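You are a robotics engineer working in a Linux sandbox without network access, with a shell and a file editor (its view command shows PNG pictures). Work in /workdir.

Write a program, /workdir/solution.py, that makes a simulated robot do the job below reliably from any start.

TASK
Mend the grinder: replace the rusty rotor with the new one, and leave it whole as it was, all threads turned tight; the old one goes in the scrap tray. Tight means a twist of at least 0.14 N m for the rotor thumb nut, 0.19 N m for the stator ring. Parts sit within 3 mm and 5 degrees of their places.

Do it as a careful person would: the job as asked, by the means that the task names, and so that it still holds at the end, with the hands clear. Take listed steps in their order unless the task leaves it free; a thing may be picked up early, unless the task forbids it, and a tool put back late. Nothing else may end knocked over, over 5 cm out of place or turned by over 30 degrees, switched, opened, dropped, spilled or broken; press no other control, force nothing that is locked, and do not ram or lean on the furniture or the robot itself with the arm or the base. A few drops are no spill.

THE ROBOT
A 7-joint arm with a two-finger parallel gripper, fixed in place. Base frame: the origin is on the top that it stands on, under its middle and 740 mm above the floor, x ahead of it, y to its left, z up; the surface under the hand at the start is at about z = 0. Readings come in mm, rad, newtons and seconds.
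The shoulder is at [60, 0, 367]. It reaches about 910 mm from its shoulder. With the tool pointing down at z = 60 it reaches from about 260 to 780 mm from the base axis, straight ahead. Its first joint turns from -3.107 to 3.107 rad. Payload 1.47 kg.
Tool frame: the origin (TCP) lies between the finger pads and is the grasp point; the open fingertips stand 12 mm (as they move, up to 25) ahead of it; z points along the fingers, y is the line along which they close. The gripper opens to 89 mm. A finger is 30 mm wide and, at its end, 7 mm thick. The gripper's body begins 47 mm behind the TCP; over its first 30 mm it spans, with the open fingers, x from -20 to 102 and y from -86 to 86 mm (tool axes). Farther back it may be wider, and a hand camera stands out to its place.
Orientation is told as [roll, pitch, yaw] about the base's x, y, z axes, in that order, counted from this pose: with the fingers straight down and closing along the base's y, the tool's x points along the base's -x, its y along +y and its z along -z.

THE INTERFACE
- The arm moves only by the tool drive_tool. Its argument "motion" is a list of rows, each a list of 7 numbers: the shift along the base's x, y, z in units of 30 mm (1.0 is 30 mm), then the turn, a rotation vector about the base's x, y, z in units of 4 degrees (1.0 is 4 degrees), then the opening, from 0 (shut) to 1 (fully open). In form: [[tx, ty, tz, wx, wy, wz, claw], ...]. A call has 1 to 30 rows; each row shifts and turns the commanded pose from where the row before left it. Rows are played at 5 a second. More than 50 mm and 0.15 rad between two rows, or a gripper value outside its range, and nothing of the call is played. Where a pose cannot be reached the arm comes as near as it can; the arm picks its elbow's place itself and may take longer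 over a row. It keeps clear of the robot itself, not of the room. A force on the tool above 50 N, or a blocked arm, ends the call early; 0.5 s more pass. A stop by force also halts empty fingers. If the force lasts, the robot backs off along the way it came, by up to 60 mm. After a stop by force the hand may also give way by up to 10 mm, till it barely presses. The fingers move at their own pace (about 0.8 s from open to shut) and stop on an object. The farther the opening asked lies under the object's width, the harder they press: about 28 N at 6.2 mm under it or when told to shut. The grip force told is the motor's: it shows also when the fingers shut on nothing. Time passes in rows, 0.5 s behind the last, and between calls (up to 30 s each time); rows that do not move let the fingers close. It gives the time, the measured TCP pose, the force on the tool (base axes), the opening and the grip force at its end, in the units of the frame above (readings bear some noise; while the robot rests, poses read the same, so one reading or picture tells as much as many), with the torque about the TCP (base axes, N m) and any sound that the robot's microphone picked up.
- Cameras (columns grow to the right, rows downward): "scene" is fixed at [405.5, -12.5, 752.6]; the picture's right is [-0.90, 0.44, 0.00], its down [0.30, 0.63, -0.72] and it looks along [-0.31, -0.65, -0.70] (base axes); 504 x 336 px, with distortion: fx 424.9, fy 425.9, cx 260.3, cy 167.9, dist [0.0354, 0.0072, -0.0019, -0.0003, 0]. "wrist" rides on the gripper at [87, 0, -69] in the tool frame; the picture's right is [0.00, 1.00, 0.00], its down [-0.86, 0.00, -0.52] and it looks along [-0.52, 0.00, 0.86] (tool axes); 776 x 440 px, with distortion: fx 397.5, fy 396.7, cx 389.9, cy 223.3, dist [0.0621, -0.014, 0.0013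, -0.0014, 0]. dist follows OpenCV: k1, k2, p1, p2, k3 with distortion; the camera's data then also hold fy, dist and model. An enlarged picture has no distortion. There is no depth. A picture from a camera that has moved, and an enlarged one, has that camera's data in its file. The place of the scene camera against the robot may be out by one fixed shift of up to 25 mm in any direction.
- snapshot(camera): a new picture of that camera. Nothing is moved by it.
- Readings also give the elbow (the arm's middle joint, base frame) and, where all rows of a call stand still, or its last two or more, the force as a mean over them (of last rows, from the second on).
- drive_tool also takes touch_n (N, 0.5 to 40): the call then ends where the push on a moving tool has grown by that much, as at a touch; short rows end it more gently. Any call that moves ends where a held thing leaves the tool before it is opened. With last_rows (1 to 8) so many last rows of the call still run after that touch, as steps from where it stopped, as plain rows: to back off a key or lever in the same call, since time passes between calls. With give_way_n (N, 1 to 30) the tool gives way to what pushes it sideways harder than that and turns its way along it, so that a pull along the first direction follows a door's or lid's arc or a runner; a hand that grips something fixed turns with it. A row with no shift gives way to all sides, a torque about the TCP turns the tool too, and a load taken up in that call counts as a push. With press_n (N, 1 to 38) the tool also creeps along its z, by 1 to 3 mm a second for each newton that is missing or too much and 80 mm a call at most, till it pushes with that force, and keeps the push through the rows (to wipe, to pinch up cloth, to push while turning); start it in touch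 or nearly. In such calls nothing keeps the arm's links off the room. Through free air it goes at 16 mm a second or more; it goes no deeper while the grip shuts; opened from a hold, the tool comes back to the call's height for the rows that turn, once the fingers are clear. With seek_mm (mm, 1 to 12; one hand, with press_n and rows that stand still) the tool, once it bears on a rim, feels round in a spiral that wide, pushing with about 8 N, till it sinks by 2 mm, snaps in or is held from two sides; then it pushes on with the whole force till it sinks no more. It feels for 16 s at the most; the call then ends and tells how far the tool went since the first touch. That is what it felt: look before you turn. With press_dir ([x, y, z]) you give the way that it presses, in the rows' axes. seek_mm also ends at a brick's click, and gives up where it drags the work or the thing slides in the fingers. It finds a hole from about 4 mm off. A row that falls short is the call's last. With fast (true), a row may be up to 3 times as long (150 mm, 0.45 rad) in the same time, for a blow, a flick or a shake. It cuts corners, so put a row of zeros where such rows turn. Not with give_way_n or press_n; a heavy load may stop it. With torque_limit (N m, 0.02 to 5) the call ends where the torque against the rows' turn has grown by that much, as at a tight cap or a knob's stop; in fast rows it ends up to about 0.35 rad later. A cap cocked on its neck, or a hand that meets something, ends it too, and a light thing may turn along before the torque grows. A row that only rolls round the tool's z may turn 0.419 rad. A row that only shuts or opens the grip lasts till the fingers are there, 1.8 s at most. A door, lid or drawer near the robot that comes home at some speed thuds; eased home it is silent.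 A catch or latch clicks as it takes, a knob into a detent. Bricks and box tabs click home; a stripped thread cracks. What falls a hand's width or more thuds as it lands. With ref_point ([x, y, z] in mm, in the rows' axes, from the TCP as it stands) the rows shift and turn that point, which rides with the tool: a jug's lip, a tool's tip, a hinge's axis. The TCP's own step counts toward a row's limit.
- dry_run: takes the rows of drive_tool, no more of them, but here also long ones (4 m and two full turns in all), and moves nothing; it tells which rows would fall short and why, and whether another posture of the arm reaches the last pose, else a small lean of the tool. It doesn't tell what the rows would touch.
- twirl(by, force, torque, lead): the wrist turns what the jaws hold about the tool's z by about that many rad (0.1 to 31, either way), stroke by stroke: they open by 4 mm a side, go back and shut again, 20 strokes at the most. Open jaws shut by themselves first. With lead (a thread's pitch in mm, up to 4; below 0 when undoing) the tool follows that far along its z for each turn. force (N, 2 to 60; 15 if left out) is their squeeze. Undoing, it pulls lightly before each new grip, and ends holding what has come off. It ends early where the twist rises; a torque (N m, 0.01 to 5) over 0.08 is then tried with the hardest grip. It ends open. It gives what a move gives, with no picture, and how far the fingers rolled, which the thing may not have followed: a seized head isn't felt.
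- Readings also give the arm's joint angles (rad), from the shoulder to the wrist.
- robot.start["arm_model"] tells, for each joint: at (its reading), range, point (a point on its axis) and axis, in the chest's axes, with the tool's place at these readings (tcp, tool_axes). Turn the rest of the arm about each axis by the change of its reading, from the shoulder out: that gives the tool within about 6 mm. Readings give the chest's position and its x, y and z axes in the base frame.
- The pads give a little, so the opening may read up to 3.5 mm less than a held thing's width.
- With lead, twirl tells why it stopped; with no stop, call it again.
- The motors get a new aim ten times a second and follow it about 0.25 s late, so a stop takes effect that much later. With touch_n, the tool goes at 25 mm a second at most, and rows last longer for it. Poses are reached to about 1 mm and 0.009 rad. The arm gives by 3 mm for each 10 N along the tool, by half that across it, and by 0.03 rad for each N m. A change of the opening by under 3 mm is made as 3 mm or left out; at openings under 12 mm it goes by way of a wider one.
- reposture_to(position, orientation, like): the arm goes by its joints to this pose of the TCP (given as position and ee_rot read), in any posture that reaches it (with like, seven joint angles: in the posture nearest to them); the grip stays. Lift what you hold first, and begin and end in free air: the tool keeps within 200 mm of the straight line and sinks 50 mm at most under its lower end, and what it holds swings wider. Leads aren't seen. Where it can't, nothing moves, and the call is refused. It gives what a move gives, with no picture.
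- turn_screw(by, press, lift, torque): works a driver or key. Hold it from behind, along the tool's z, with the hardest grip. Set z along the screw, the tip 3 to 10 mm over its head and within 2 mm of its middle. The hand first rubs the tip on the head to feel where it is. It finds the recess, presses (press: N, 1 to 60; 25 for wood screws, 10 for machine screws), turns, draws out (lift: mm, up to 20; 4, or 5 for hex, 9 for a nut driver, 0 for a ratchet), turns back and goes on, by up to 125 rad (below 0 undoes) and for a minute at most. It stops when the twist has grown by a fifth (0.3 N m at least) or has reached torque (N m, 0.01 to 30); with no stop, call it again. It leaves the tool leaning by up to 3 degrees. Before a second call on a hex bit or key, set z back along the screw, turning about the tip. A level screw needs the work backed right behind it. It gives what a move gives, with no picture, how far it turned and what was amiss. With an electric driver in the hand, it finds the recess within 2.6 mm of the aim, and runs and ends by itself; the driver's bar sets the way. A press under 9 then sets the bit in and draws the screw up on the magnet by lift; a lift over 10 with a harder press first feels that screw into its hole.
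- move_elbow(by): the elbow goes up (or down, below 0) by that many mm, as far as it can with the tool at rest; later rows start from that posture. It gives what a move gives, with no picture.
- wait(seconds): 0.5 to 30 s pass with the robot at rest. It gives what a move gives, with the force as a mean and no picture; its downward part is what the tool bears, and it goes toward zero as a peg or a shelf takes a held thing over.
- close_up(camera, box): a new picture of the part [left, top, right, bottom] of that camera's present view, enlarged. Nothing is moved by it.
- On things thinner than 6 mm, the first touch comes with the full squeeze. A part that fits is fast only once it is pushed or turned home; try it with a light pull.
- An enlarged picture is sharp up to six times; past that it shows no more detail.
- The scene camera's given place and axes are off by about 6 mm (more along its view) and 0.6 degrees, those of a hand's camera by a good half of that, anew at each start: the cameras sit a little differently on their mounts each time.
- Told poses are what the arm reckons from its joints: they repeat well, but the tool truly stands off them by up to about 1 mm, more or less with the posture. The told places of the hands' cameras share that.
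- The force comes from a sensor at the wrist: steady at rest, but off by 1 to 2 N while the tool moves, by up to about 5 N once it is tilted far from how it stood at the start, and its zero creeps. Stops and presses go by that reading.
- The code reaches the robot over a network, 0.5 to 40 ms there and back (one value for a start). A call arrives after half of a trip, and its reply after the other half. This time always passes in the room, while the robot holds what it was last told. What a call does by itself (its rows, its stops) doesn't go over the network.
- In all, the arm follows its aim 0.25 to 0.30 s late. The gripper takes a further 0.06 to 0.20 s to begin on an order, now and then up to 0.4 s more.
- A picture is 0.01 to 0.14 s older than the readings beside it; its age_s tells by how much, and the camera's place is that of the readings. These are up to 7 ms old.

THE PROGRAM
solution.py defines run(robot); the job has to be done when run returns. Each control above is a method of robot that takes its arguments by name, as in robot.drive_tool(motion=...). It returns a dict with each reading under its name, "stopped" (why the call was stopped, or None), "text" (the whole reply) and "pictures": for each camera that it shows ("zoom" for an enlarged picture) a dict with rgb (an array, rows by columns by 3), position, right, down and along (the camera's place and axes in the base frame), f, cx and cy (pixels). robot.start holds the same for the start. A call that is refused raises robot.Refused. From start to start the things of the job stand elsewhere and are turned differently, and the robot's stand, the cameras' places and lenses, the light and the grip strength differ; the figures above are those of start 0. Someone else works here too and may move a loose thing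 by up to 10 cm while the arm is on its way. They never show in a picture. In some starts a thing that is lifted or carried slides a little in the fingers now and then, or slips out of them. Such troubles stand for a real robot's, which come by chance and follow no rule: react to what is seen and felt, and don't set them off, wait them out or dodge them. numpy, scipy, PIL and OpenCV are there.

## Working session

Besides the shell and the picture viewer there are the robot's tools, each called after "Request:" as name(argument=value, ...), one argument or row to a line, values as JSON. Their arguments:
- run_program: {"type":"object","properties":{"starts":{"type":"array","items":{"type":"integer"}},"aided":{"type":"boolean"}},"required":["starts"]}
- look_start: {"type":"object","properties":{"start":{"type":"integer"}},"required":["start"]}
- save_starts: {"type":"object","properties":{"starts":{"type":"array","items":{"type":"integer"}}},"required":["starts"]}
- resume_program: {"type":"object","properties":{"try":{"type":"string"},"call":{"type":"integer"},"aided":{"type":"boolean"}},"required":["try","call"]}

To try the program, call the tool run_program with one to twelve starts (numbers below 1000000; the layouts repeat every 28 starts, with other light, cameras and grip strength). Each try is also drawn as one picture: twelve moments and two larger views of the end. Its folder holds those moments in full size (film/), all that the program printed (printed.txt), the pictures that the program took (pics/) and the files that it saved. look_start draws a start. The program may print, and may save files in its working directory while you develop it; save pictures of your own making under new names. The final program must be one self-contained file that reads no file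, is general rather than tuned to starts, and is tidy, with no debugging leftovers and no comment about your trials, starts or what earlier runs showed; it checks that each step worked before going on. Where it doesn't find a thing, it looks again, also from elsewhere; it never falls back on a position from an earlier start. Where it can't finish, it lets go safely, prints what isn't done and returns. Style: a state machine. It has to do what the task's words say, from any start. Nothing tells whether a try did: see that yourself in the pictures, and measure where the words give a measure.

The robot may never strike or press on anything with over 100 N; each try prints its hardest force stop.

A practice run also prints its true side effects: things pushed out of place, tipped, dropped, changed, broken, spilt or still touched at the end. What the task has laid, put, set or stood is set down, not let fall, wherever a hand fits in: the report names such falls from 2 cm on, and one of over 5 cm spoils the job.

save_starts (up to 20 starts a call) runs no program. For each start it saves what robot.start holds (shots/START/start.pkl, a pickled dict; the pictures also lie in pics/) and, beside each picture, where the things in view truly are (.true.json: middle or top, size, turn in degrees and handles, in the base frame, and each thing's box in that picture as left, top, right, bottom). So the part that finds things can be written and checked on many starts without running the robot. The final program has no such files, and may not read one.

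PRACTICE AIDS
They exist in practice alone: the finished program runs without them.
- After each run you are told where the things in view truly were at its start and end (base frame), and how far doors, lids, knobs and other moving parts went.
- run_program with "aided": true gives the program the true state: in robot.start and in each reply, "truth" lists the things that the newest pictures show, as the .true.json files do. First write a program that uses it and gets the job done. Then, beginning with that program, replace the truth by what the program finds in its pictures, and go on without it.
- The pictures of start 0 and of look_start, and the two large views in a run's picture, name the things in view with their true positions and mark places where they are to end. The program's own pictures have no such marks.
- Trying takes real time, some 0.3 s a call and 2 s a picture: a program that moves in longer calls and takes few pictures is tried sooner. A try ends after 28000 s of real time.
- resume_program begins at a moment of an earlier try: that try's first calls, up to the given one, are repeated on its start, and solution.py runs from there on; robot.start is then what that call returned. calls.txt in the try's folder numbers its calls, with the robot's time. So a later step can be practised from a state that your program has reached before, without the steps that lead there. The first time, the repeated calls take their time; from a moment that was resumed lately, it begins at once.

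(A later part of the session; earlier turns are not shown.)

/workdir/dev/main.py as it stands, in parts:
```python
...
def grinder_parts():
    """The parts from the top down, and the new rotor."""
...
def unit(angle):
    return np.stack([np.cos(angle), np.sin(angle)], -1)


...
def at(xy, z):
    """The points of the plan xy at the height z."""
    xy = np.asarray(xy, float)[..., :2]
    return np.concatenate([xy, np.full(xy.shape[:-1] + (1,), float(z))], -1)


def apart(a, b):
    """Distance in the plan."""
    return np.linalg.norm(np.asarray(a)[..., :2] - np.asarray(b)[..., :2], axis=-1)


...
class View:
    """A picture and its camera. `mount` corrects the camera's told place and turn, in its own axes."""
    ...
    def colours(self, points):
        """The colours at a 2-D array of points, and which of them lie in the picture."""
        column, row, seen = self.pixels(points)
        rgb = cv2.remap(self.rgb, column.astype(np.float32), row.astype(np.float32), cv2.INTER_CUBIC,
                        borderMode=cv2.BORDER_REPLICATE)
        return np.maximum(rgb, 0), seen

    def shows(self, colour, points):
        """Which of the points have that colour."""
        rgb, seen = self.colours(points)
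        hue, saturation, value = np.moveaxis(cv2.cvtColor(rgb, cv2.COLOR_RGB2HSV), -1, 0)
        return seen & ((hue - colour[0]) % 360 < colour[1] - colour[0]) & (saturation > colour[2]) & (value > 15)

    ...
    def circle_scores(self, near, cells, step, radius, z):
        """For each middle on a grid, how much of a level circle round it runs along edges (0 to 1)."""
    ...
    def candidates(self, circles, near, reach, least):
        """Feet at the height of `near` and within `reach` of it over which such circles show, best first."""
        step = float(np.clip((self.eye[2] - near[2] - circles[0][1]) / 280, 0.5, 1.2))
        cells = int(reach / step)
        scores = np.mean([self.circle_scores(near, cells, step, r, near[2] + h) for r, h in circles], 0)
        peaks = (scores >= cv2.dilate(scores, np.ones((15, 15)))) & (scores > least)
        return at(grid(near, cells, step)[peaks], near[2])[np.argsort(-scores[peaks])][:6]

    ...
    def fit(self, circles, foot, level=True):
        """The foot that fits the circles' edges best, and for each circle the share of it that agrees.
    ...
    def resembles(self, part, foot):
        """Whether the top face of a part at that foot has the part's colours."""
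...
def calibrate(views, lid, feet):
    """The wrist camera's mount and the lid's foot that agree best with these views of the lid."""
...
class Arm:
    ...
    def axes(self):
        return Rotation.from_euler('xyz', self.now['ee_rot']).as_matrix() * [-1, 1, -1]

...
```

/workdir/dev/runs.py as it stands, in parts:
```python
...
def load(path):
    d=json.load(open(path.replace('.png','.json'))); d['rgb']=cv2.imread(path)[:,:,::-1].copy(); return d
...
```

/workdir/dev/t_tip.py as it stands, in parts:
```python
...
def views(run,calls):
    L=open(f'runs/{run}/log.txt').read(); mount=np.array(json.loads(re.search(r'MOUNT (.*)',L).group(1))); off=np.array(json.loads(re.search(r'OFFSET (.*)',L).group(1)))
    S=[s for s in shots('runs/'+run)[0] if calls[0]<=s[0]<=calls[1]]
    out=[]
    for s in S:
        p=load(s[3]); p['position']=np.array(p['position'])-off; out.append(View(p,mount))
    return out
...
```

Request:
run_program(
  starts=[336,337,338,339,340,341,342,343,344,345,346,347],
)

```text
start 336: the program ran to its end; ended at 539 s after 356 calls; force stops 0; side effects: none; picture: runs/066_start336/film.png
truly, at the start (base frame, mm): new rotor middle [171.0, -402.0, 21.0], turned -9.0 degrees; grinder hopper middle [230.0, -525.0, 134.0], turned 90.0 degrees; hopper lid middle [230.0, -525.0, 165.0], turned 90.0 degrees; stator ring middle [230.0, -525.0, 89.0], turned 90.0 degrees; scrap top [205.0, -795.0, 13.0], turned 90.0 degrees; grinder leaflet middle [-176.0, -641.0, 133.0], turned 107.0 degrees; colloid grinder middle [173.0, -532.0, 56.0], turned 90.0 degrees
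truly, at the end (base frame, mm): grinder hopper middle [230.0, -524.0, 134.0], turned 91.0 degrees; hopper lid middle [230.0, -524.0, 165.0], turned 90.0 degrees; stator ring middle [230.0, -524.0, 89.0], turned 159.0 degrees; colloid grinder middle [173.0, -532.0, 56.0], turned 90.0 degrees; grinder kit board middle [185.0, -525.0, 5.0], turned 90.0 degrees; scrap tray middle [205.0, -795.0, 22.0], turned 90.0 degrees
The grinder is whole and tight with its new rotor; the rusty one lies in the scrap tray.

start 337: the program ran to its end; ended at 568 s after 379 calls; force stops 0; side effects: none; picture: runs/066_start337/film.png
truly, at the start (base frame, mm): new rotor middle [328.0, -419.0, 21.0], turned 126.0 degrees; grinder hopper middle [330.0, -525.0, 134.0], turned 90.0 degrees; hopper lid middle [330.0, -525.0, 165.0], turned 90.0 degrees; stator ring middle [330.0, -525.0, 89.0], turned 90.0 degrees; scrap top [305.0, -795.0, 13.0], turned 90.0 degrees; grinder leaflet middle [5.0, -473.0, 133.0], turned 95.0 degrees
truly, at the end (base frame, mm): grinder hopper middle [331.0, -525.0, 134.0], turned 91.0 degrees; hopper lid middle [331.0, -524.0, 165.0], turned 89.0 degrees; stator ring middle [330.0, -525.0, 89.0], turned 161.0 degrees; rusty rotor middle [300.0, -783.0, 25.0], turned 78.0 degrees; scrap top [305.0, -795.0, 13.0], turned 90.0 degrees; colloid grinder middle [273.0, -532.0, 56.0], turned 90.0 degrees; grinder kit board middle [285.0, -525.0, 5.0], turned 90.0 degrees; grinder leaflet middle [5.0, -473.0, 133.0], turned 95.0 degrees; scrap tray middle [305.0, -795.0, 22.0], turned 90.0 degrees
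The grinder is whole and tight with its new rotor; the rusty one lies in the scrap tray.

start 338: the program ran to its end; ended at 503 s after 334 calls; force stops 0; side effects: none; picture: runs/066_start338/film.png
truly, at the start (base frame, mm): new rotor middle [210.0, -365.0, 21.0], turned -55.0 degrees; grinder hopper middle [280.0, -475.0, 134.0], turned 90.0 degrees; hopper lid middle [280.0, -475.0, 165.0], turned 90.0 degrees; stator ring middle [280.0, -475.0, 89.0], turned 90.0 degrees; scrap top [255.0, -745.0, 13.0], turned 90.0 degrees; colloid grinder middle [223.0, -482.0, 56.0], turned 90.0 degrees
truly, at the end (base frame, mm): grinder hopper middle [281.0, -475.0, 134.0], turned 90.0 degrees; hopper lid middle [280.0, -475.0, 165.0], turned 90.0 degrees; stator ring middle [280.0, -475.0, 89.0], turned 162.0 degrees; rusty rotor middle [251.0, -727.0, 25.0], turned 81.0 degrees; scrap top [255.0, -745.0, 13.0], turned 90.0 degrees; colloid grinder middle [223.0, -482.0, 56.0], turned 90.0 degrees; grinder kit board middle [235.0, -475.0, 5.0], turned 90.0 degrees; scrap tray middle [255.0, -745.0, 22.0], turned 90.0 degrees
The grinder is whole and tight with its new rotor; the rusty one lies in the scrap tray.

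start 339: the program ran to its end; ended at 507 s after 338 calls; force stops 0; side effects: none; picture: runs/066_start339/film.png
truly, at the start (base frame, mm): new rotor middle [299.0, -293.0, 21.0], turned 146.0 degrees; grinder hopper middle [330.0, -525.0, 134.0], turned 90.0 degrees; hopper lid middle [330.0, -525.0, 165.0], turned 90.0 degrees; stator ring middle [330.0, -525.0, 89.0], turned 90.0 degrees; scrap top [305.0, -795.0, 13.0], turned 90.0 degrees; colloid grinder middle [273.0, -532.0, 56.0], turned 90.0 degrees; grinder kit board middle [285.0, -525.0, 5.0], turned 90.0 degrees; grinder leaflet middle [-22.0, -505.0, 133.0], turned 86.0 degrees
truly, at the end (base frame, mm): grinder hopper middle [331.0, -524.0, 134.0], turned 90.0 degrees; hopper lid middle [331.0, -525.0, 165.0], turned 90.0 degrees; stator ring middle [330.0, -525.0, 89.0], turned 160.0 degrees; rusty rotor middle [301.0, -778.0, 25.0], turned 78.0 degrees; scrap top [305.0, -795.0, 13.0], turned 90.0 degrees; colloid grinder middle [273.0, -532.0, 56.0], turned 90.0 degrees; grinder kit board middle [285.0, -525.0, 5.0], turned 90.0 degrees; scrap tray middle [305.0, -795.0, 22.0], turned 90.0 degrees; grinder leaflet middle [-22.0, -505.0, 133.0], turned 86.0 degrees
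The grinder is whole and tight with its new rotor; the rusty one lies in the scrap tray.

start 340: the program ran to its end; ended at 1708 s after 815 calls; force stops 0; side effects: none; picture: runs/066_start340/film.png
truly, at the start (base frame, mm): new rotor middle [593.0, -464.0, 21.0], turned -130.0 degrees; grinder hopper middle [325.0, -480.0, 134.0], turned 0.0 degrees; hopper lid middle [325.0, -480.0, 165.0], turned 0.0 degrees; stator ring middle [325.0, -480.0, 89.0], turned 0.0 degrees; scrap top [55.0, -455.0, 13.0], turned 0.0 degrees; scrap tray middle [55.0, -455.0, 22.0], turned 0.0 degrees; colloid grinder middle [318.0, -423.0, 56.0], turned 0.0 degrees; grinder kit board middle [325.0, -435.0, 5.0], turned 0.0 degrees
truly, at the end (base frame, mm): new rotor middle [593.0, -464.0, 21.0], turned -130.0 degrees; grinder hopper middle [462.0, -521.0, 34.0], turned -3.0 degrees; hopper lid middle [477.0, -408.0, 22.0], turned 0.0 degrees; rotor thumb nut middle [173.0, -472.0, 16.0], turned 17.0 degrees; stator ring middle [174.0, -376.0, 39.0], turned 95.0 degrees; rusty rotor middle [325.0, -480.0, 81.0], turned 0.0 degrees; scrap top [55.0, -455.0, 13.0], turned 0.0 degrees; colloid grinder middle [318.0, -423.0, 56.0], turned 0.0 degrees; grinder kit board middle [325.0, -435.0, 5.0], turned 0.0 degrees
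Not finished: the rusty rotor was not found. Still to do: rusty rotor to the tray; new rotor to the grinder; thumb nut to the grinder; stator ring to the grinder; hopper to the grinder; hopper lid to the grinder.

start 341: the program ran to its end; ended at 510 s after 337 calls; force stops 0; side effects: none; picture: runs/066_start341/film.png
truly, at the start (base frame, mm): new rotor middle [428.0, -298.0, 21.0], turned -22.0 degrees; grinder hopper middle [380.0, -425.0, 134.0], turned 90.0 degrees; hopper lid middle [380.0, -425.0, 165.0], turned 90.0 degrees; stator ring middle [380.0, -425.0, 89.0], turned 90.0 degrees; scrap top [355.0, -695.0, 13.0], turned 90.0 degrees; grinder leaflet middle [25.0, -451.0, 133.0], turned 75.0 degrees; colloid grinder middle [323.0, -432.0, 56.0], turned 90.0 degrees; grinder kit board middle [335.0, -425.0, 5.0], turned 90.0 degrees
truly, at the end (base frame, mm): grinder hopper middle [380.0, -426.0, 134.0], turned 90.0 degrees; hopper lid middle [380.0, -426.0, 165.0], turned 90.0 degrees; stator ring middle [380.0, -425.0, 89.0], turned 157.0 degrees; rusty rotor middle [347.0, -679.0, 25.0], turned 75.0 degrees; scrap top [355.0, -695.0, 13.0], turned 90.0 degrees; colloid grinder middle [323.0, -432.0, 56.0], turned 90.0 degrees; grinder kit board middle [335.0, -425.0, 5.0], turned 90.0 degrees; scrap tray middle [355.0, -695.0, 22.0], turned 90.0 degrees; grinder leaflet middle [25.0, -451.0, 133.0], turned 75.0 degrees
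The grinder is whole and tight with its new rotor; the rusty one lies in the scrap tray.

start 342: the program ran to its end; ended at 527 s after 340 calls; force stops 0; side effects: none; picture: runs/066_start342/film.png
truly, at the start (base frame, mm): new rotor middle [368.0, -281.0, 21.0], turned 92.0 degrees; grinder hopper middle [330.0, -525.0, 134.0], turned 90.0 degrees; hopper lid middle [330.0, -525.0, 165.0], turned 90.0 degrees; stator ring middle [330.0, -525.0, 89.0], turned 90.0 degrees; scrap top [305.0, -795.0, 13.0], turned 90.0 degrees; grinder leaflet middle [-41.0, -478.0, 133.0], turned 107.0 degrees; colloid grinder middle [273.0, -532.0, 56.0], turned 90.0 degrees
truly, at the end (base frame, mm): grinder hopper middle [331.0, -525.0, 134.0], turned 95.0 degrees; hopper lid middle [330.0, -525.0, 165.0], turned 90.0 degrees; stator ring middle [330.0, -525.0, 89.0], turned 162.0 degrees; rusty rotor middle [302.0, -779.0, 25.0], turned 78.0 degrees; scrap top [305.0, -795.0, 13.0], turned 90.0 degrees; colloid grinder middle [273.0, -532.0, 56.0], turned 90.0 degrees; grinder kit board middle [285.0, -525.0, 5.0], turned 90.0 degrees; scrap tray middle [305.0, -795.0, 22.0], turned 90.0 degrees; grinder leaflet middle [-41.0, -478.0, 133.0], turned 107.0 degrees
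The grinder is whole and tight with its new rotor; the rusty one lies in the scrap tray.

start 343: the program ran to its end; ended at 517 s after 340 calls; force stops 0; side effects: none; picture: runs/066_start343/film.png
truly, at the start (base frame, mm): new rotor middle [193.0, -355.0, 21.0], turned 124.0 degrees; grinder hopper middle [230.0, -525.0, 134.0], turned 90.0 degrees; hopper lid middle [230.0, -525.0, 165.0], turned 90.0 degrees; stator ring middle [230.0, -525.0, 89.0], turned 90.0 degrees; scrap top [205.0, -795.0, 13.0], turned 90.0 degrees; grinder leaflet middle [-104.0, -598.0, 133.0], turned 91.0 degrees; colloid grinder middle [173.0, -532.0, 56.0], turned 90.0 degrees; grinder kit board middle [185.0, -525.0, 5.0], turned 90.0 degrees
truly, at the end (base frame, mm): grinder hopper middle [230.0, -525.0, 134.0], turned 90.0 degrees; hopper lid middle [230.0, -525.0, 165.0], turned 93.0 degrees; stator ring middle [230.0, -525.0, 89.0], turned 166.0 degrees; rusty rotor middle [205.0, -781.0, 25.0], turned 87.0 degrees; scrap top [205.0, -795.0, 13.0], turned 90.0 degrees; colloid grinder middle [173.0, -532.0, 56.0], turned 90.0 degrees; grinder kit board middle [185.0, -525.0, 5.0], turned 90.0 degrees; scrap tray middle [205.0, -795.0, 22.0], turned 90.0 degrees; grinder leaflet middle [-104.0, -598.0, 133.0], turned 91.0 degrees
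The grinder is whole and tight with its new rotor; the rusty one lies in the scrap tray.

start 344: the program ran to its end; ended at 530 s after 338 calls; force stops 0; side effects: none; picture: runs/066_start344/film.png
truly, at the start (base frame, mm): new rotor middle [707.0, -82.0, 21.0], turned 113.0 degrees; grinder hopper middle [569.0, -110.0, 134.0], turned 45.0 degrees; hopper lid middle [569.0, -110.0, 165.0], turned 45.0 degrees; stator ring middle [569.0, -110.0, 89.0], turned 45.0 degrees; scrap top [361.0, -283.0, 13.0], turned 45.0 degrees; colloid grinder middle [524.0, -74.0, 56.0], turned 45.0 degrees; grinder kit board middle [537.0, -78.0, 5.0], turned 45.0 degrees; grinder leaflet middle [352.0, 197.0, 133.0], turned 28.0 degrees
truly, at the end (base frame, mm): grinder hopper middle [570.0, -109.0, 134.0], turned 45.0 degrees; hopper lid middle [570.0, -109.0, 165.0], turned 46.0 degrees; stator ring middle [570.0, -109.0, 89.0], turned 104.0 degrees; rusty rotor middle [362.0, -282.0, 25.0], turned 14.0 degrees; scrap top [361.0, -283.0, 13.0], turned 45.0 degrees; colloid grinder middle [524.0, -74.0, 56.0], turned 45.0 degrees; grinder kit board middle [538.0, -78.0, 5.0], turned 45.0 degrees; scrap tray middle [361.0, -283.0, 22.0], turned 45.0 degrees; grinder leaflet middle [352.0, 197.0, 133.0], turned 28.0 degrees
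The grinder is whole and tight with its new rotor; the rusty one lies in the scrap tray.

start 345: the program ran to its end; ended at 1506 s after 676 calls; force stops 0; side effects: none; picture: runs/066_start345/film.png
truly, at the start (base frame, mm): new rotor middle [483.0, -432.0, 21.0], turned -15.0 degrees; grinder hopper middle [375.0, -530.0, 134.0], turned 0.0 degrees; hopper lid middle [375.0, -530.0, 165.0], turned 0.0 degrees; stator ring middle [375.0, -530.0, 89.0], turned 0.0 degrees; scrap top [105.0, -505.0, 13.0], turned 0.0 degrees; scrap tray middle [105.0, -505.0, 22.0], turned 0.0 degrees; colloid grinder middle [368.0, -473.0, 56.0], turned 0.0 degrees
truly, at the end (base frame, mm): new rotor middle [483.0, -432.0, 21.0], turned -15.0 degrees; grinder hopper middle [223.0, -444.0, 34.0], turned -27.0 degrees; hopper lid middle [496.0, -539.0, 22.0], turned 3.0 degrees; rotor thumb nut middle [591.0, -442.0, 16.0], turned 128.0 degrees; stator ring middle [223.0, -585.0, 39.0], turned -37.0 degrees; rusty rotor middle [375.0, -530.0, 81.0], turned 0.0 degrees; scrap top [105.0, -505.0, 13.0], turned 0.0 degrees; scrap tray middle [105.0, -505.0, 22.0], turned 0.0 degrees; colloid grinder middle [368.0, -473.0, 56.0], turned 0.0 degrees; grinder kit board middle [375.0, -485.0, 5.0], turned 0.0 degrees
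Not finished: the rusty rotor was not found. Still to do: rusty rotor to the tray; new rotor to the grinder; thumb nut to the grinder; stator ring to the grinder; hopper to the grinder; hopper lid to the grinder.

start 346: the program ran to its end; ended at 523 s after 335 calls; force stops 0; side effects: none; picture: runs/066_start346/film.png
truly, at the start (base frame, mm): new rotor middle [276.0, -260.0, 21.0], turned -59.0 degrees; grinder hopper middle [330.0, -475.0, 134.0], turned 90.0 degrees; hopper lid middle [330.0, -475.0, 165.0], turned 90.0 degrees; stator ring middle [330.0, -475.0, 89.0], turned 90.0 degrees; scrap top [305.0, -745.0, 13.0], turned 90.0 degrees; colloid grinder middle [273.0, -482.0, 56.0], turned 90.0 degrees; grinder kit board middle [285.0, -475.0, 5.0], turned 90.0 degrees
truly, at the end (base frame, mm): grinder hopper middle [331.0, -475.0, 134.0], turned 90.0 degrees; hopper lid middle [331.0, -475.0, 165.0], turned 90.0 degrees; stator ring middle [330.0, -475.0, 89.0], turned 163.0 degrees; rusty rotor middle [300.0, -731.0, 25.0], turned 79.0 degrees; scrap top [305.0, -745.0, 13.0], turned 90.0 degrees; colloid grinder middle [273.0, -482.0, 56.0], turned 90.0 degrees; grinder kit board middle [285.0, -475.0, 5.0], turned 90.0 degrees; scrap tray middle [305.0, -745.0, 22.0], turned 90.0 degrees; grinder leaflet middle [-26.0, -578.0, 133.0], turned 75.0 degrees
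The grinder is whole and tight with its new rotor; the rusty one lies in the scrap tray.

start 347: the program ran to its end; ended at 591 s after 380 calls; force stops 0; side effects: none; picture: runs/066_start347/film.png
truly, at the start (base frame, mm): new rotor middle [270.0, -344.0, 21.0], turned -84.0 degrees; grinder hopper middle [180.0, -525.0, 134.0], turned 90.0 degrees; hopper lid middle [180.0, -525.0, 165.0], turned 90.0 degrees; stator ring middle [180.0, -525.0, 89.0], turned 90.0 degrees; scrap top [155.0, -795.0, 13.0], turned 90.0 degrees
truly, at the end (base frame, mm): grinder hopper middle [180.0, -525.0, 134.0], turned 89.0 degrees; hopper lid middle [180.0, -525.0, 165.0], turned 91.0 degrees; stator ring middle [180.0, -525.0, 89.0], turned 162.0 degrees; rusty rotor middle [153.0, -775.0, 25.0], turned 81.0 degrees; scrap top [155.0, -795.0, 13.0], turned 90.0 degrees; colloid grinder middle [123.0, -532.0, 56.0], turned 90.0 degrees; grinder kit board middle [135.0, -525.0, 5.0], turned 90.0 degrees; grinder leaflet middle [-153.0, -505.0, 133.0], turned 98.0 degrees; scrap tray middle [155.0, -795.0, 22.0], turned 90.0 degrees
The grinder is whole and tight with its new rotor; the rusty one lies in the scrap tray.
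```

```bash
cd /workdir && for s in 340 345; do echo == $s; grep -n snapshot runs/066_start$s/calls.txt | sed -n 18,40p | awk '{printf "%s/%s ", $1, $2}'; echo; ls runs/066_start$s/pics | grep png | head -50 | tr '\n' ' '; echo; done; cat dev/pic.py; cat mont.py
```

```text
== 340
59:59/74.1 63:63/79.7 66:66/85.6 72:72/92.8 76:76/98.3 80:80/103.8 102:102/150.4 108:108/157.8 113:113/168.3 117:117/172.4 160:160/251.5 166:166/258.3 172:172/265.3 175:175/269.8 178:178/276.6 181:181/287.6 184:184/291.7 187:187/298.1 203:203/323.8 206:206/328.1 210:210/336.0 213:213/343.8 217:217/347.6 
000_scene.png 000_wrist.png 002_scene.png 005_wrist.png 008_wrist.png 012_wrist.png 015_wrist.png 019_wrist.png 022_wrist.png 027_wrist.png 031_wrist.png 035_wrist.png 038_wrist.png 042_wrist.png 046_wrist.png 049_wrist.png 054_wrist.png 058_wrist.png 065_wrist.png 070_wrist.png 075_wrist.png 079_wrist.png 086_wrist.png 091_wrist.png 096_wrist.png 124_wrist.png 130_wrist.png 137_wrist.png 141_wrist.png 191_wrist.png 197_wrist.png 204_wrist.png 207_wrist.png 211_wrist.png 214_wrist.png 218_wrist.png 221_wrist.png 239_wrist.png 242_wrist.png 246_wrist.png 250_wrist.png 254_wrist.png 257_wrist.png 263_wrist.png 267_wrist.png 271_wrist.png 277_wrist.png 280_wrist.png 283_wrist.png 287_wrist.png 
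== 345
65:65/80.5 69:69/86.2 97:97/141.9 103:103/149.5 108:108/159.9 112:112/164.3 157:157/245.9 164:164/253.7 169:169/262.7 172:172/266.0 178:178/270.6 181:181/274.8 184:184/281.5 187:187/300.1 190:190/304.4 194:194/311.9 198:198/318.4 201:201/322.6 204:204/329.4 207:207/349.3 210:210/353.4 214:214/360.9 219:219/369.4 
000_scene.png 000_wrist.png 002_scene.png 005_wrist.png 009_wrist.png 012_wrist.png 016_wrist.png 019_wrist.png 024_wrist.png 029_wrist.png 032_wrist.png 036_wrist.png 040_wrist.png 044_wrist.png 052_wrist.png 057_wrist.png 061_wrist.png 065_wrist.png 073_wrist.png 077_wrist.png 082_wrist.png 118_wrist.png 125_wrist.png 131_wrist.png 135_wrist.png 187_wrist.png 195_wrist.png 201_wrist.png 204_wrist.png 210_wrist.png 214_wrist.png 217_wrist.png 221_wrist.png 224_wrist.png 228_wrist.png 233_wrist.png 236_wrist.png 239_wrist.png 243_wrist.png 246_wrist.png 250_wrist.png 256_wrist.png 259_wrist.png 262_wrist.png 266_wrist.png 269_wrist.png 272_wrist.png 276_wrist.png 279_wrist.png 282_wrist.png 
import re,glob,os,sys
def pic(run,n):
    k=0
    for l in open(f'/workdir/runs/{run}/log.txt'):
        m=re.match(r'#(\d+) snapshot',l)
        if m:
            k+=1
            if int(m[1])==n: break
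    return sorted(p for p in glob.glob(f'/workdir/runs/{run}/pics/*.png') if not os.path.basename(p).startswith('000'))[k-1]
if __name__=='__main__': print(*[pic(a.split('#')[0],int(a.split('#')[1])) for a in sys.argv[1:]])
import sys,cv2,numpy as np
# usage: mont.py out ncols width files...
out,n,w=sys.argv[1],int(sys.argv[2]),int(sys.argv[3]); fs=sys.argv[4:]
ims=[]
for f in fs:
    im=cv2.imread(f); h=int(im.shape[0]*w/im.shape[1]); im=cv2.resize(im,(w,h),interpolation=cv2.INTER_CUBIC if w>im.shape[1] else cv2.INTER_AREA)
    cv2.putText(im,'/'.join(f.split('/')[-3:]).replace('pics/','')[-28:],(3,14),0,0.45,(0,255,255),1); ims.append(im)
H=max(i.shape[0] for i in ims); ims=[np.pad(i,((0,H-i.shape[0]),(0,0),(0,0))) for i in ims]
while len(ims)%n: ims.append(np.zeros_like(ims[0]))
cv2.imwrite(out,np.vstack([np.hstack(ims[i:i+n]) for i in range(0,len(ims),n)]))
```

View /workdir/runs/066_start340/film.png

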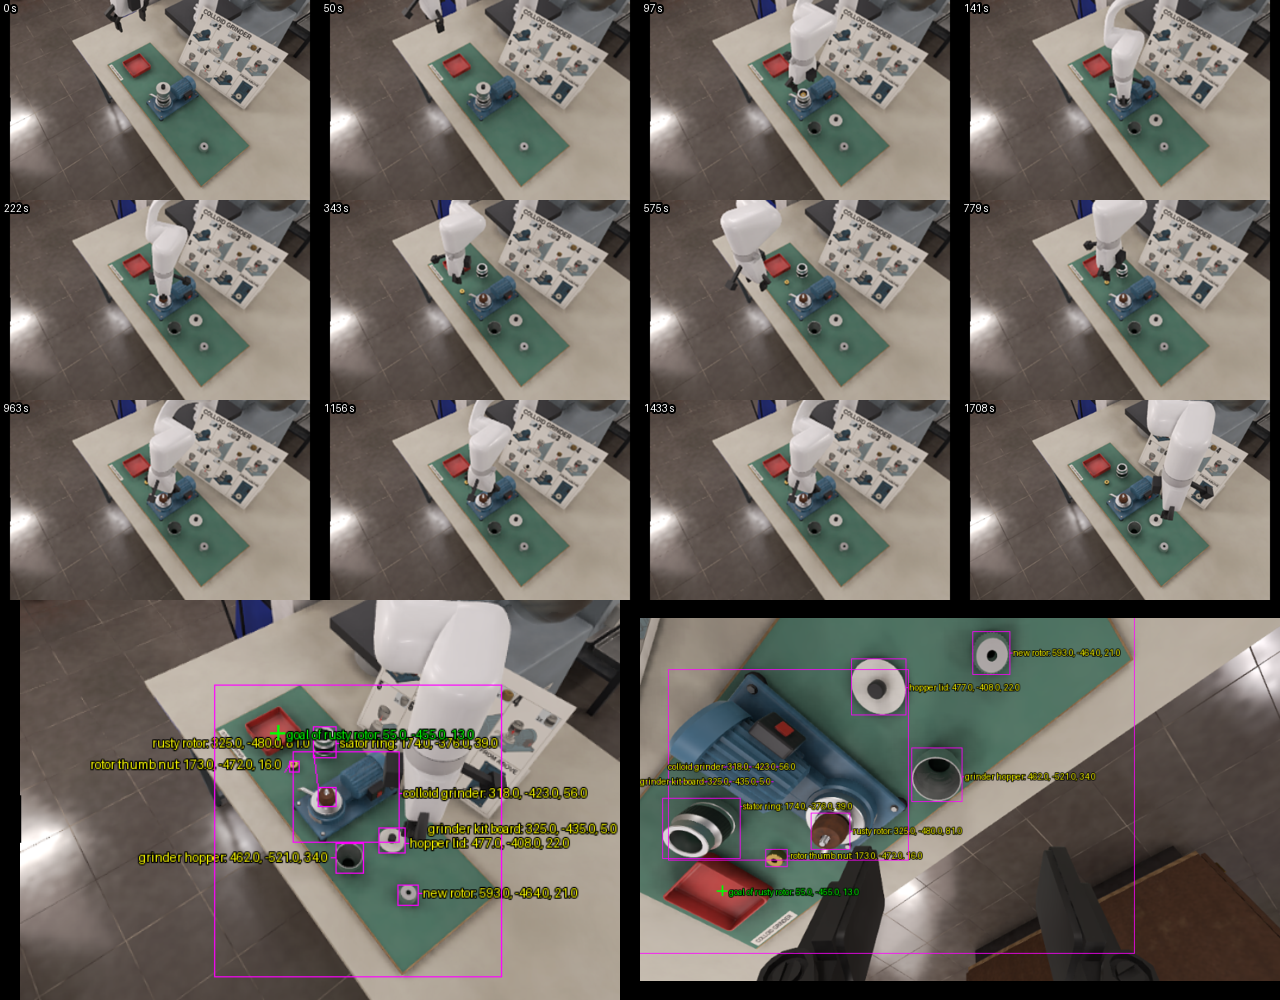

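View /workdir/runs/066_start336/film.png

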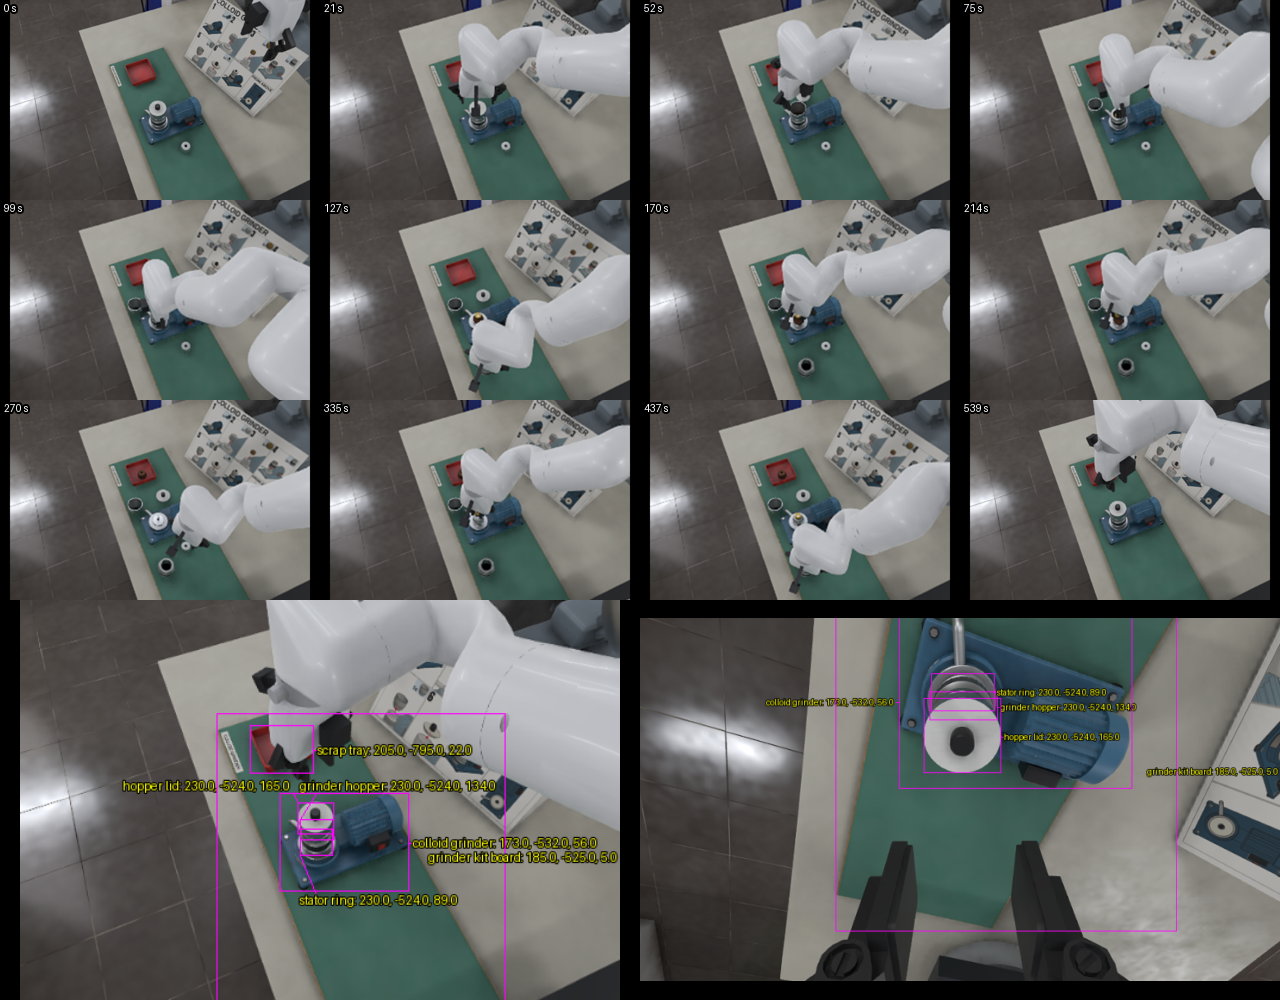

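```bash
cd /workdir && python3 mont.py /tmp/m.png 3 660 runs/066_start340/pics/{204,207,211,214,218,221}_wrist.png runs/066_start345/pics/{201,204,210,214,217,221}_wrist.png && cat runs/066_start340/pics/211_wrist.json && cat dev/runs.py dev/t_margins.py dev/x_margins.py | head -120
```

```text
{"position": [287.6, -484.2, 319.2], "right": [0.305, -0.9524, 0.0005], "down": [-0.8168, -0.2613, 0.5145], "along": [-0.4898, -0.1574, -0.8575], "f": 397.5, "cx": 389.9, "cy": 223.3, "fy": 396.7, "dist": [0.0621, -0.014, 0.0013, -0.0014, 0], "model": "radial", "age_s": 0.102}import re,glob,json,sys,numpy as np,cv2
def load(path):
    d=json.load(open(path.replace('.png','.json'))); d['rgb']=cv2.imread(path)[:,:,::-1].copy(); return d
def shots(run):
    """(call, state, part, file, tcp, ee_rot) per snapshot, and the mount"""
    fs=[f for f in sorted(glob.glob(f'{run}/pics/*.png'),key=lambda f:int(f.split('/')[-1].split('_')[0])) if not f.split('/')[-1].startswith('000_')]
    out=[]; st=pt=None; mount=np.zeros(6); pose=None
    for l in open(f'{run}/log.txt'):
        m=re.match(r'== (\w+) \[(.*?)\]',l)
        if m: st,pt=m.groups()
        m=re.match(r'#\d+ \w+ t\d+ (\[.*?\]) (\[.*?\])',l)
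        if m: pose=[np.array(json.loads(g)) for g in m.groups()]
        m=re.match(r'#(\d+) snapshot',l)
        if m and len(out)<len(fs): out.append((int(m.group(1)),st,pt,fs[len(out)],*(pose or [None,None])))
        if l.startswith('MOUNT'): mount=np.array(json.loads(l[6:]))
    return out,mount
import sys,glob,collections
d=collections.defaultdict(list)
for pat in sys.argv[1:]:
  for f in sorted(glob.glob('/workdir/runs/%s_*/log.txt'%pat)):
    for l in open(f):
        if l.startswith('MARGIN'):
            _,k,v=l.split()[:3]; d[k].append((float(v),f.split('start')[-1].split('/')[0]))
for k in sorted(d):
    v=sorted(d[k]); print('%-34s n=%-4d min %.2f(%s) %.2f med %.2f %.2f max %.2f(%s)'%(k,len(v),*v[0],v[min(1,len(v)-1)][0],v[len(v)//2][0],v[max(-2,-len(v))][0],*v[-1]))

# practice experiment: logs how near each check comes to its bar
import sys as _sys
def _M(job,k,*v): _p('MARGIN',k.replace(' ','_'),*['%.3f'%x for x in v])
def PRE(job):
    arm=job.arm
    nm=lambda: job.part.name if job.steps else '-'
    fs=job.floor_shows
    def f1(view,colour,foot,radii):
        ways=unit(arm.heading+np.linspace(-1.4,1.4,15))[:,None]
        pts=at(foot[:2]+ways*np.array(radii)[:,None],foot[2]); vis=job.in_sight(view,pts); ok=view.shows(colour,pts)&vis
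        who=_sys._getframe(1).f_code.co_name; r=fs(view,colour,foot,radii)
        if who=='may_lower' or r:
            _M(job,'floor:%s:%s'%(who,'green' if colour==GREEN else 'red'),ok.sum()/max(vis.sum(),1)); _M(job,'floor_visible',vis.sum())
            hsv=cv2.cvtColor(view.colours(pts)[0],cv2.COLOR_RGB2HSV)[vis]
            if len(hsv): h,s,v=np.median(np.c_[(hsv[:,0]+90)%360-90,hsv[:,1:]],0); k='green' if colour==GREEN else 'red'; _M(job,'hue:'+k,h); _M(job,'sat:'+k,s); _M(job,'val:'+k,v)
        return r
    job.floor_shows=f1
    ep=job.expect_part
    def f2(view,reach):
        foot=ep(view,reach); part=job.part; _,sh=view.fit(part.circles,foot); step=float(np.clip((view.eye[2]-foot[2]-part.circles[0][1])/280,0.5,1.2))
        _M(job,'share_min:'+nm(),sh.min()); _M(job,'share_mean:'+nm(),sh.mean())
        _M(job,'score:'+nm(),np.mean([view.circle_scores(foot,3,step,r,foot[2]+h) for r,h in part.circles],0).max())
        ways=unit(np.arange(36)*np.pi/18)[:,None]; radius,height=part.circles[0]; face=at(foot[:2]+ways*radius*np.array([[0.6],[0.8]]),foot[2]+height)
        if part.colour:
            _M(job,'colour:'+nm(),view.shows(part.colour,face).mean()); h,s,v=np.median(cv2.cvtColor(view.colours(face)[0],cv2.COLOR_RGB2HSV).reshape(-1,3),0); _M(job,'hue:'+nm(),h); _M(job,'sat:'+nm(),s)
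        elif part is job.lid: _M(job,'knob',np.median(view.colours(at(foot[:2]+ways*[[2],[5]],foot[2]+part.height))[0])/np.median(view.colours(face)[0]))
        elif part is job.new_rotor: _M(job,'not_rust',max(view.shows(c,face).mean() for c in (RUST,BRASS)))
        if _sys._getframe(1).f_code.co_name=='check_step' and job.steps[0][1]=='grinder': _M(job,'seated',apart(foot,job.axis))
        return foot
    job.expect_part=f2
    ft=job.find_tray
    def f3(view):
        r=ft(view); who=_sys._getframe(1).f_code.co_name
        if r is not None: _M(job,'tray_side',np.sqrt(filled(largest_patch(view.shows(RED,at(grid(job.axis,160,3.0),TRAY_TOP-8)))).sum()*9))
        if who=='look_at_tray': _M(job,'tray_first_look',r is not None)
        return r
    job.find_tray=f3
    hd=job.held
    def f4():
        r=hd()
        if r: _M(job,'width_off:'+nm(),arm.now['grip_width']-job.width)
        return r
    job.held=f4
    lw=job.lower
    def f5(z):
        r=lw(z); _M(job,'lower:%s:%s'%(_sys._getframe(1).f_code.co_name,nm()),r); return r
    job.lower=f5
    ch=job.check_hold
    def f6():
        h=job.hold; r=ch(); _M(job,'hold_seen:'+nm(),job.hold is not h); _M(job,'hold_x',job.hold[0]-h[0]); _M(job,'hold_z',job.hold[2]-h[2]); return r
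    job.check_hold=f6
    tn=job.turn
    def f7(angle,rate,**k):
        h=arm.heading; r=tn(angle,rate,**k); L=_sys._getframe(1)
        if r and L.f_code.co_name=='screw_on': _M(job,'thread_run:'+nm(),L.f_locals['done']+h-arm.heading-L.f_locals['length'])
        if L.f_code.co_name=='tighten': _M(job,'tighten_turn:'+nm(),h-arm.heading); _M(job,'tighten_stopped',r)
        return r
    job.turn=f7
    ps=job.parking_spot
    def f8(*a):
        r=ps(*a); _M(job,'park_room',job.best_heading(r[0],r[1],r[2])[1]); return r
    job.parking_spot=f8
    global calibrate; cb=calibrate
    def calibrate(views,*a):
        r=cb(views,*a); _M(job,'cal_error',r[2]); _M(job,'cal_views',len(views)); return r
```

View /tmp/m.png

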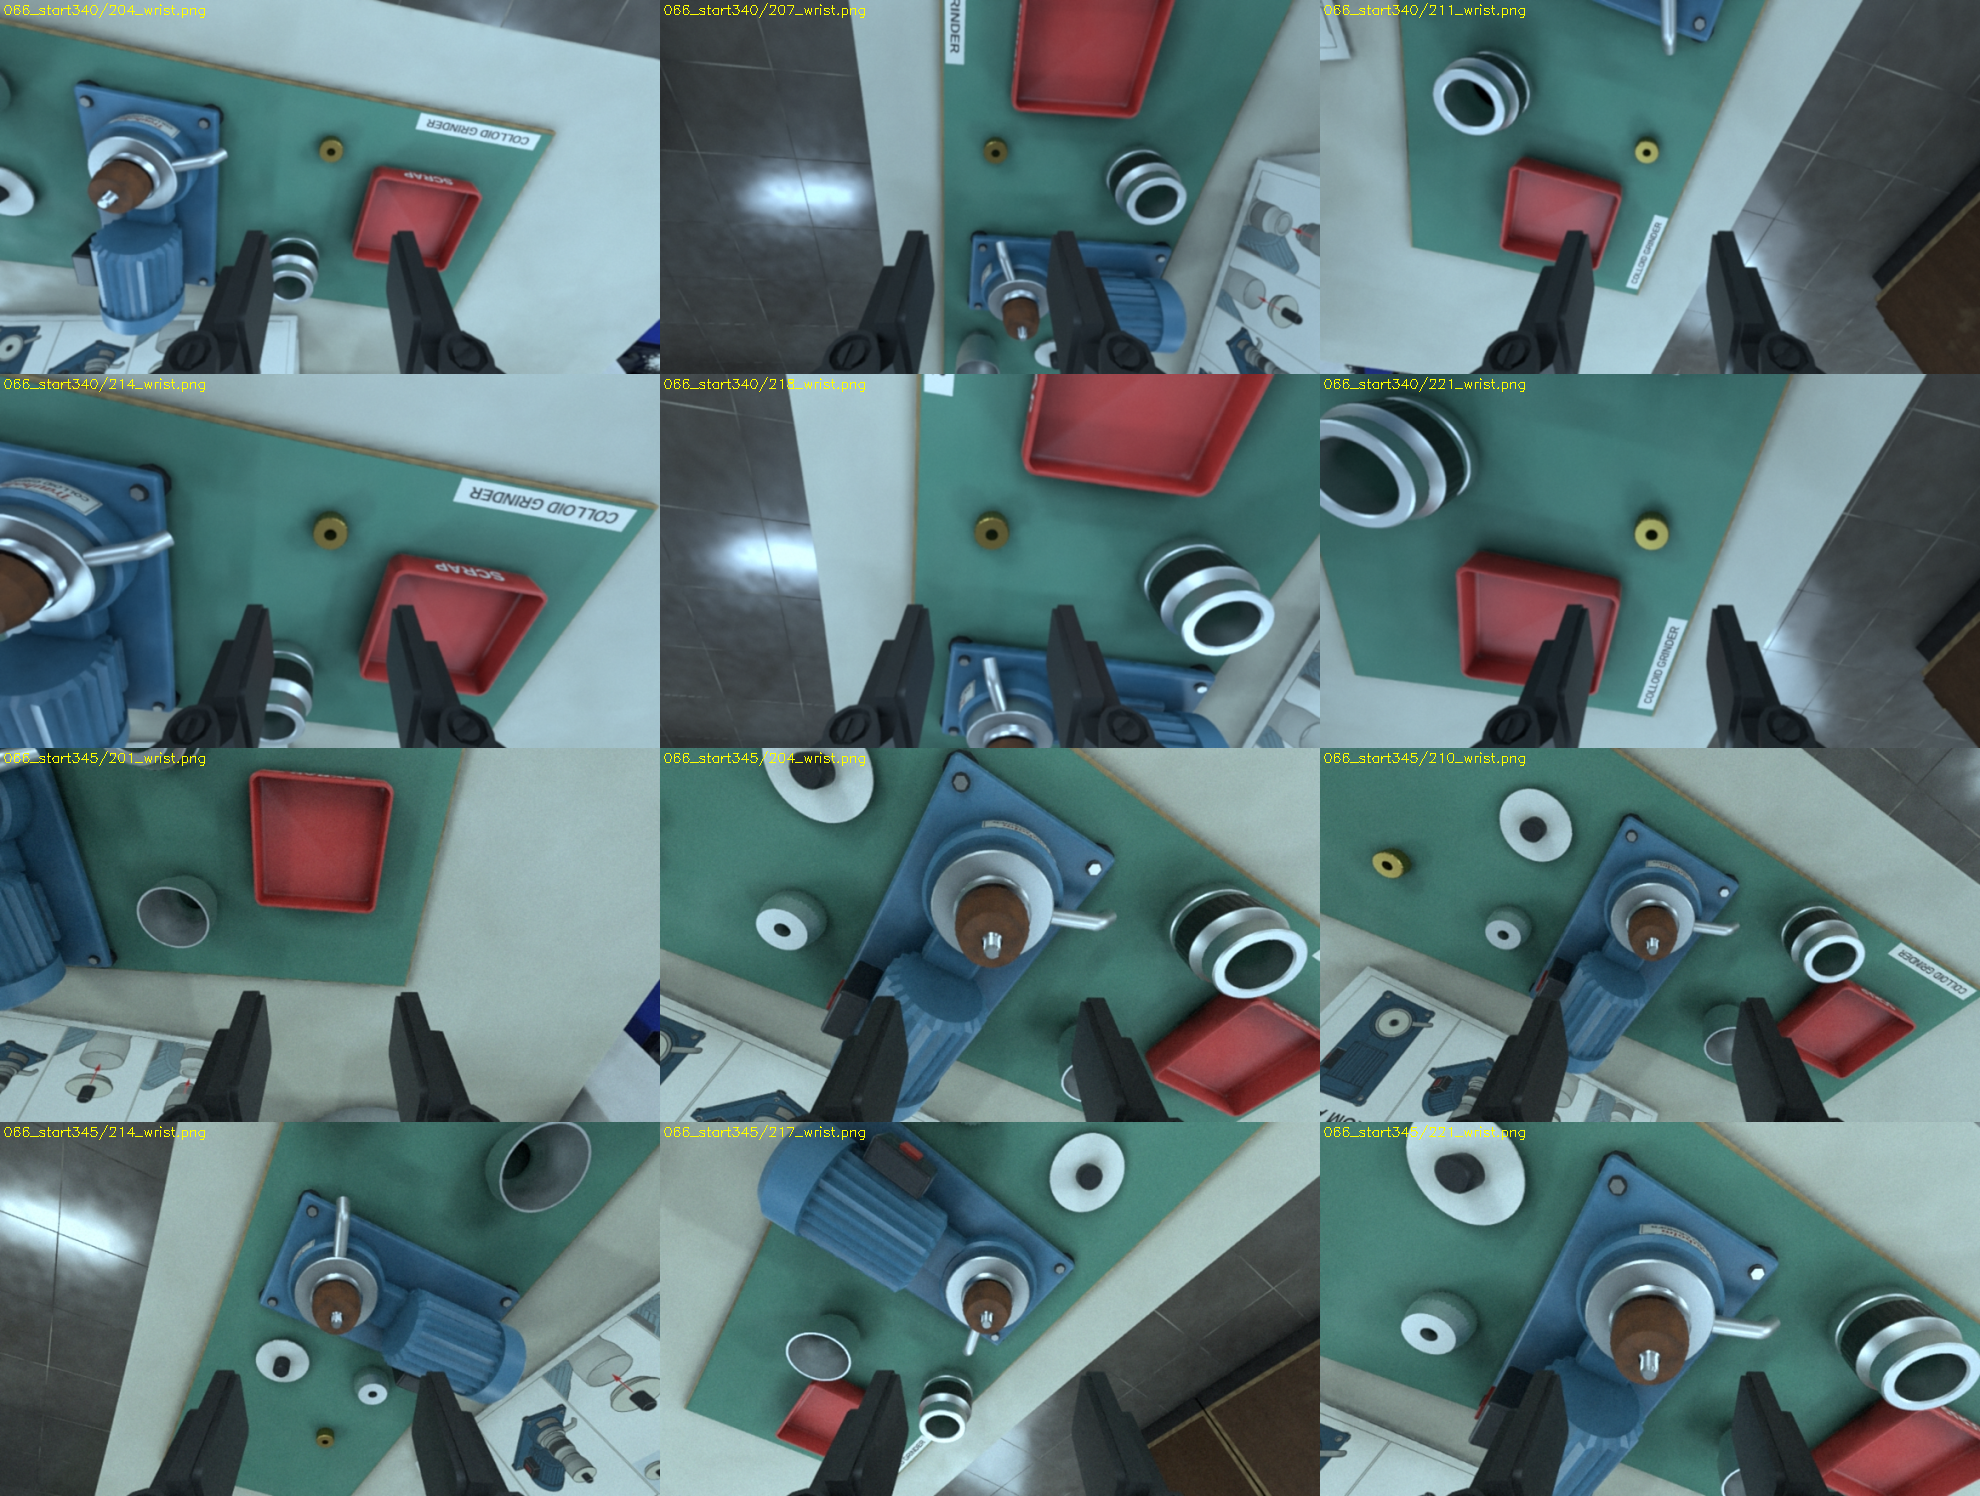

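```bash
cd /workdir && cat > dev/off.py <<'EOF'
"""offline replay helpers for unaided runs (no log)"""
import sys,glob,json,numpy as np,cv2,importlib
sys.path.insert(0,'/workdir/dev')
import main as M
from runs import load
def files(run): return [f for f in sorted(glob.glob(f'/workdir/runs/{run}/pics/*_wrist.png'),key=lambda f:int(f.split('/')[-1].split('_')[0])) if not f.split('/')[-1].startswith('000_')]
def calib(run):
    fs=files(run); parts=M.grinder_parts(); lid=parts[0]
    for k,f in enumerate(fs):
        v=M.View(load(f)); aim=v.eye+v.axes[:,2]*(v.eye[2]-160)/-v.axes[2,2]
        c=[ft for ft in v.candidates(lid.circles,M.at(aim,lid.seat),220,0.5) if v.resembles(lid,ft)]
        if c: break
    axis=c[0][:2]; views=[];feet=[]
    for f in fs[k+1:k+6]:
        v=M.View(load(f))
        for ft in v.candidates(lid.circles,M.at(axis,lid.seat),30,0.4)[:1]: views.append(v); feet.append(ft)
    mount,foot,err=M.calibrate(views,lid,feet)
    return mount,foot[:2],err
def over(run,axis,z,tol=3):
    out=[]
    for f in files(run):
        d=json.load(open(f.replace('.png','.json'))); p=np.array(d['position']); r,dn,al=[np.array(d[k]) for k in('right','down','along')]
        x=-0.86*dn-0.52*al; zz=-0.52*dn+0.86*al; tcp=p-87*x+69*zz
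        if M.apart(tcp,axis)<8 and abs(tcp[2]-z)<tol: out.append(f)
    return out
EOF
cat > dev/t_rot.py <<'EOF'
from off import *
parts=M.grinder_parts(); old=parts[4]
for run in sys.argv[1:]:
    mount,axis,err=calib(run); print(run,axis.round(1),round(err,2))
    for f in over(run,axis,69+old.viewed_from,2)[:6]:
        v=M.View(load(f),mount); near=M.at(axis,69)
        step=float(np.clip((v.eye[2]-69-24.4)/280,0.5,1.2))
        sc=[v.circle_scores(near,8,step,r,69+h) for r,h in old.circles]
        c=v.candidates(old.circles,near,4,0.1)
        ft,sh=v.fit(old.circles,c[0] if len(c) else near)
        ways=M.unit(np.arange(36)*np.pi/18)[:,None]; face=M.at(ft[:2]+ways*15.92*np.array([[0.6],[0.8]]),93.4)
        hsv=cv2.cvtColor(v.colours(face)[0],cv2.COLOR_RGB2HSV).reshape(-1,3)
        print('  ',f[-13:-10],'score',np.mean(sc,0).max().round(2),[s.max().round(2) for s in sc],'fit',(ft-near).round(1),sh.round(2),'rust',v.shows(M.RUST,face).mean().round(2),np.median(hsv,0).round(2))
EOF
cd dev && python3 t_rot.py 066_start340 066_start345 066_start336 066_start344 065_start324
```

```text
066_start340 [ 324.5 -481.4] 0.11
   271 score 0.6 [np.float32(0.66), np.float32(0.54)] fit [ 0.3 -0.2  0. ] [0.82 0.46] rust 0.03 [21.93  0.28 79.4 ]
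066_start345 [ 375.2 -530.1] 0.11
   204 score 0.54 [np.float32(0.62), np.float32(0.47)] fit [0.2 0.1 0. ] [0.74 0.51] rust 0.43 [25.94  0.34 82.3 ]
066_start336 [ 229.  -524.3] 0.1
   197 score 0.5 [np.float32(0.51), np.float32(0.54)] fit [0.  0.3 0. ] [0.69 0.36] rust 0.96 [20.34  0.49 78.92]
   253 score 0.54 [np.float32(0.8), np.float32(0.39)] fit [0.1 0.4 0. ] [0.94 0.62] rust 0.0 [1.7797e+02 1.0000e-02 1.4792e+02]
066_start344 [ 569.4 -108.5] 0.18
   200 score 0.58 [np.float32(0.64), np.float32(0.54)] fit [0.1 0.5 0. ] [0.71 0.43] rust 0.94 [19.3   0.51 86.86]
   234 score 0.57 [np.float32(0.86), np.float32(0.35)] fit [0.4 0.3 0. ] [0.99 0.56] rust 0.0 [2.1460e+01 2.0000e-02 1.6357e+02]
065_start324 [424.3 329.4] 0.1
   197 score 0.51 [np.float32(0.53), np.float32(0.5)] fit [0.1 0.2 0. ] [0.76 0.39] rust 0.97 [19.83  0.52 97.55]
   231 score 0.59 [np.float32(0.85), np.float32(0.42)] fit [-0.3  0.1  0. ] [0.93 0.71] rust 0.0 [2.6810e+01 3.0000e-02 2.2838e+02]
```

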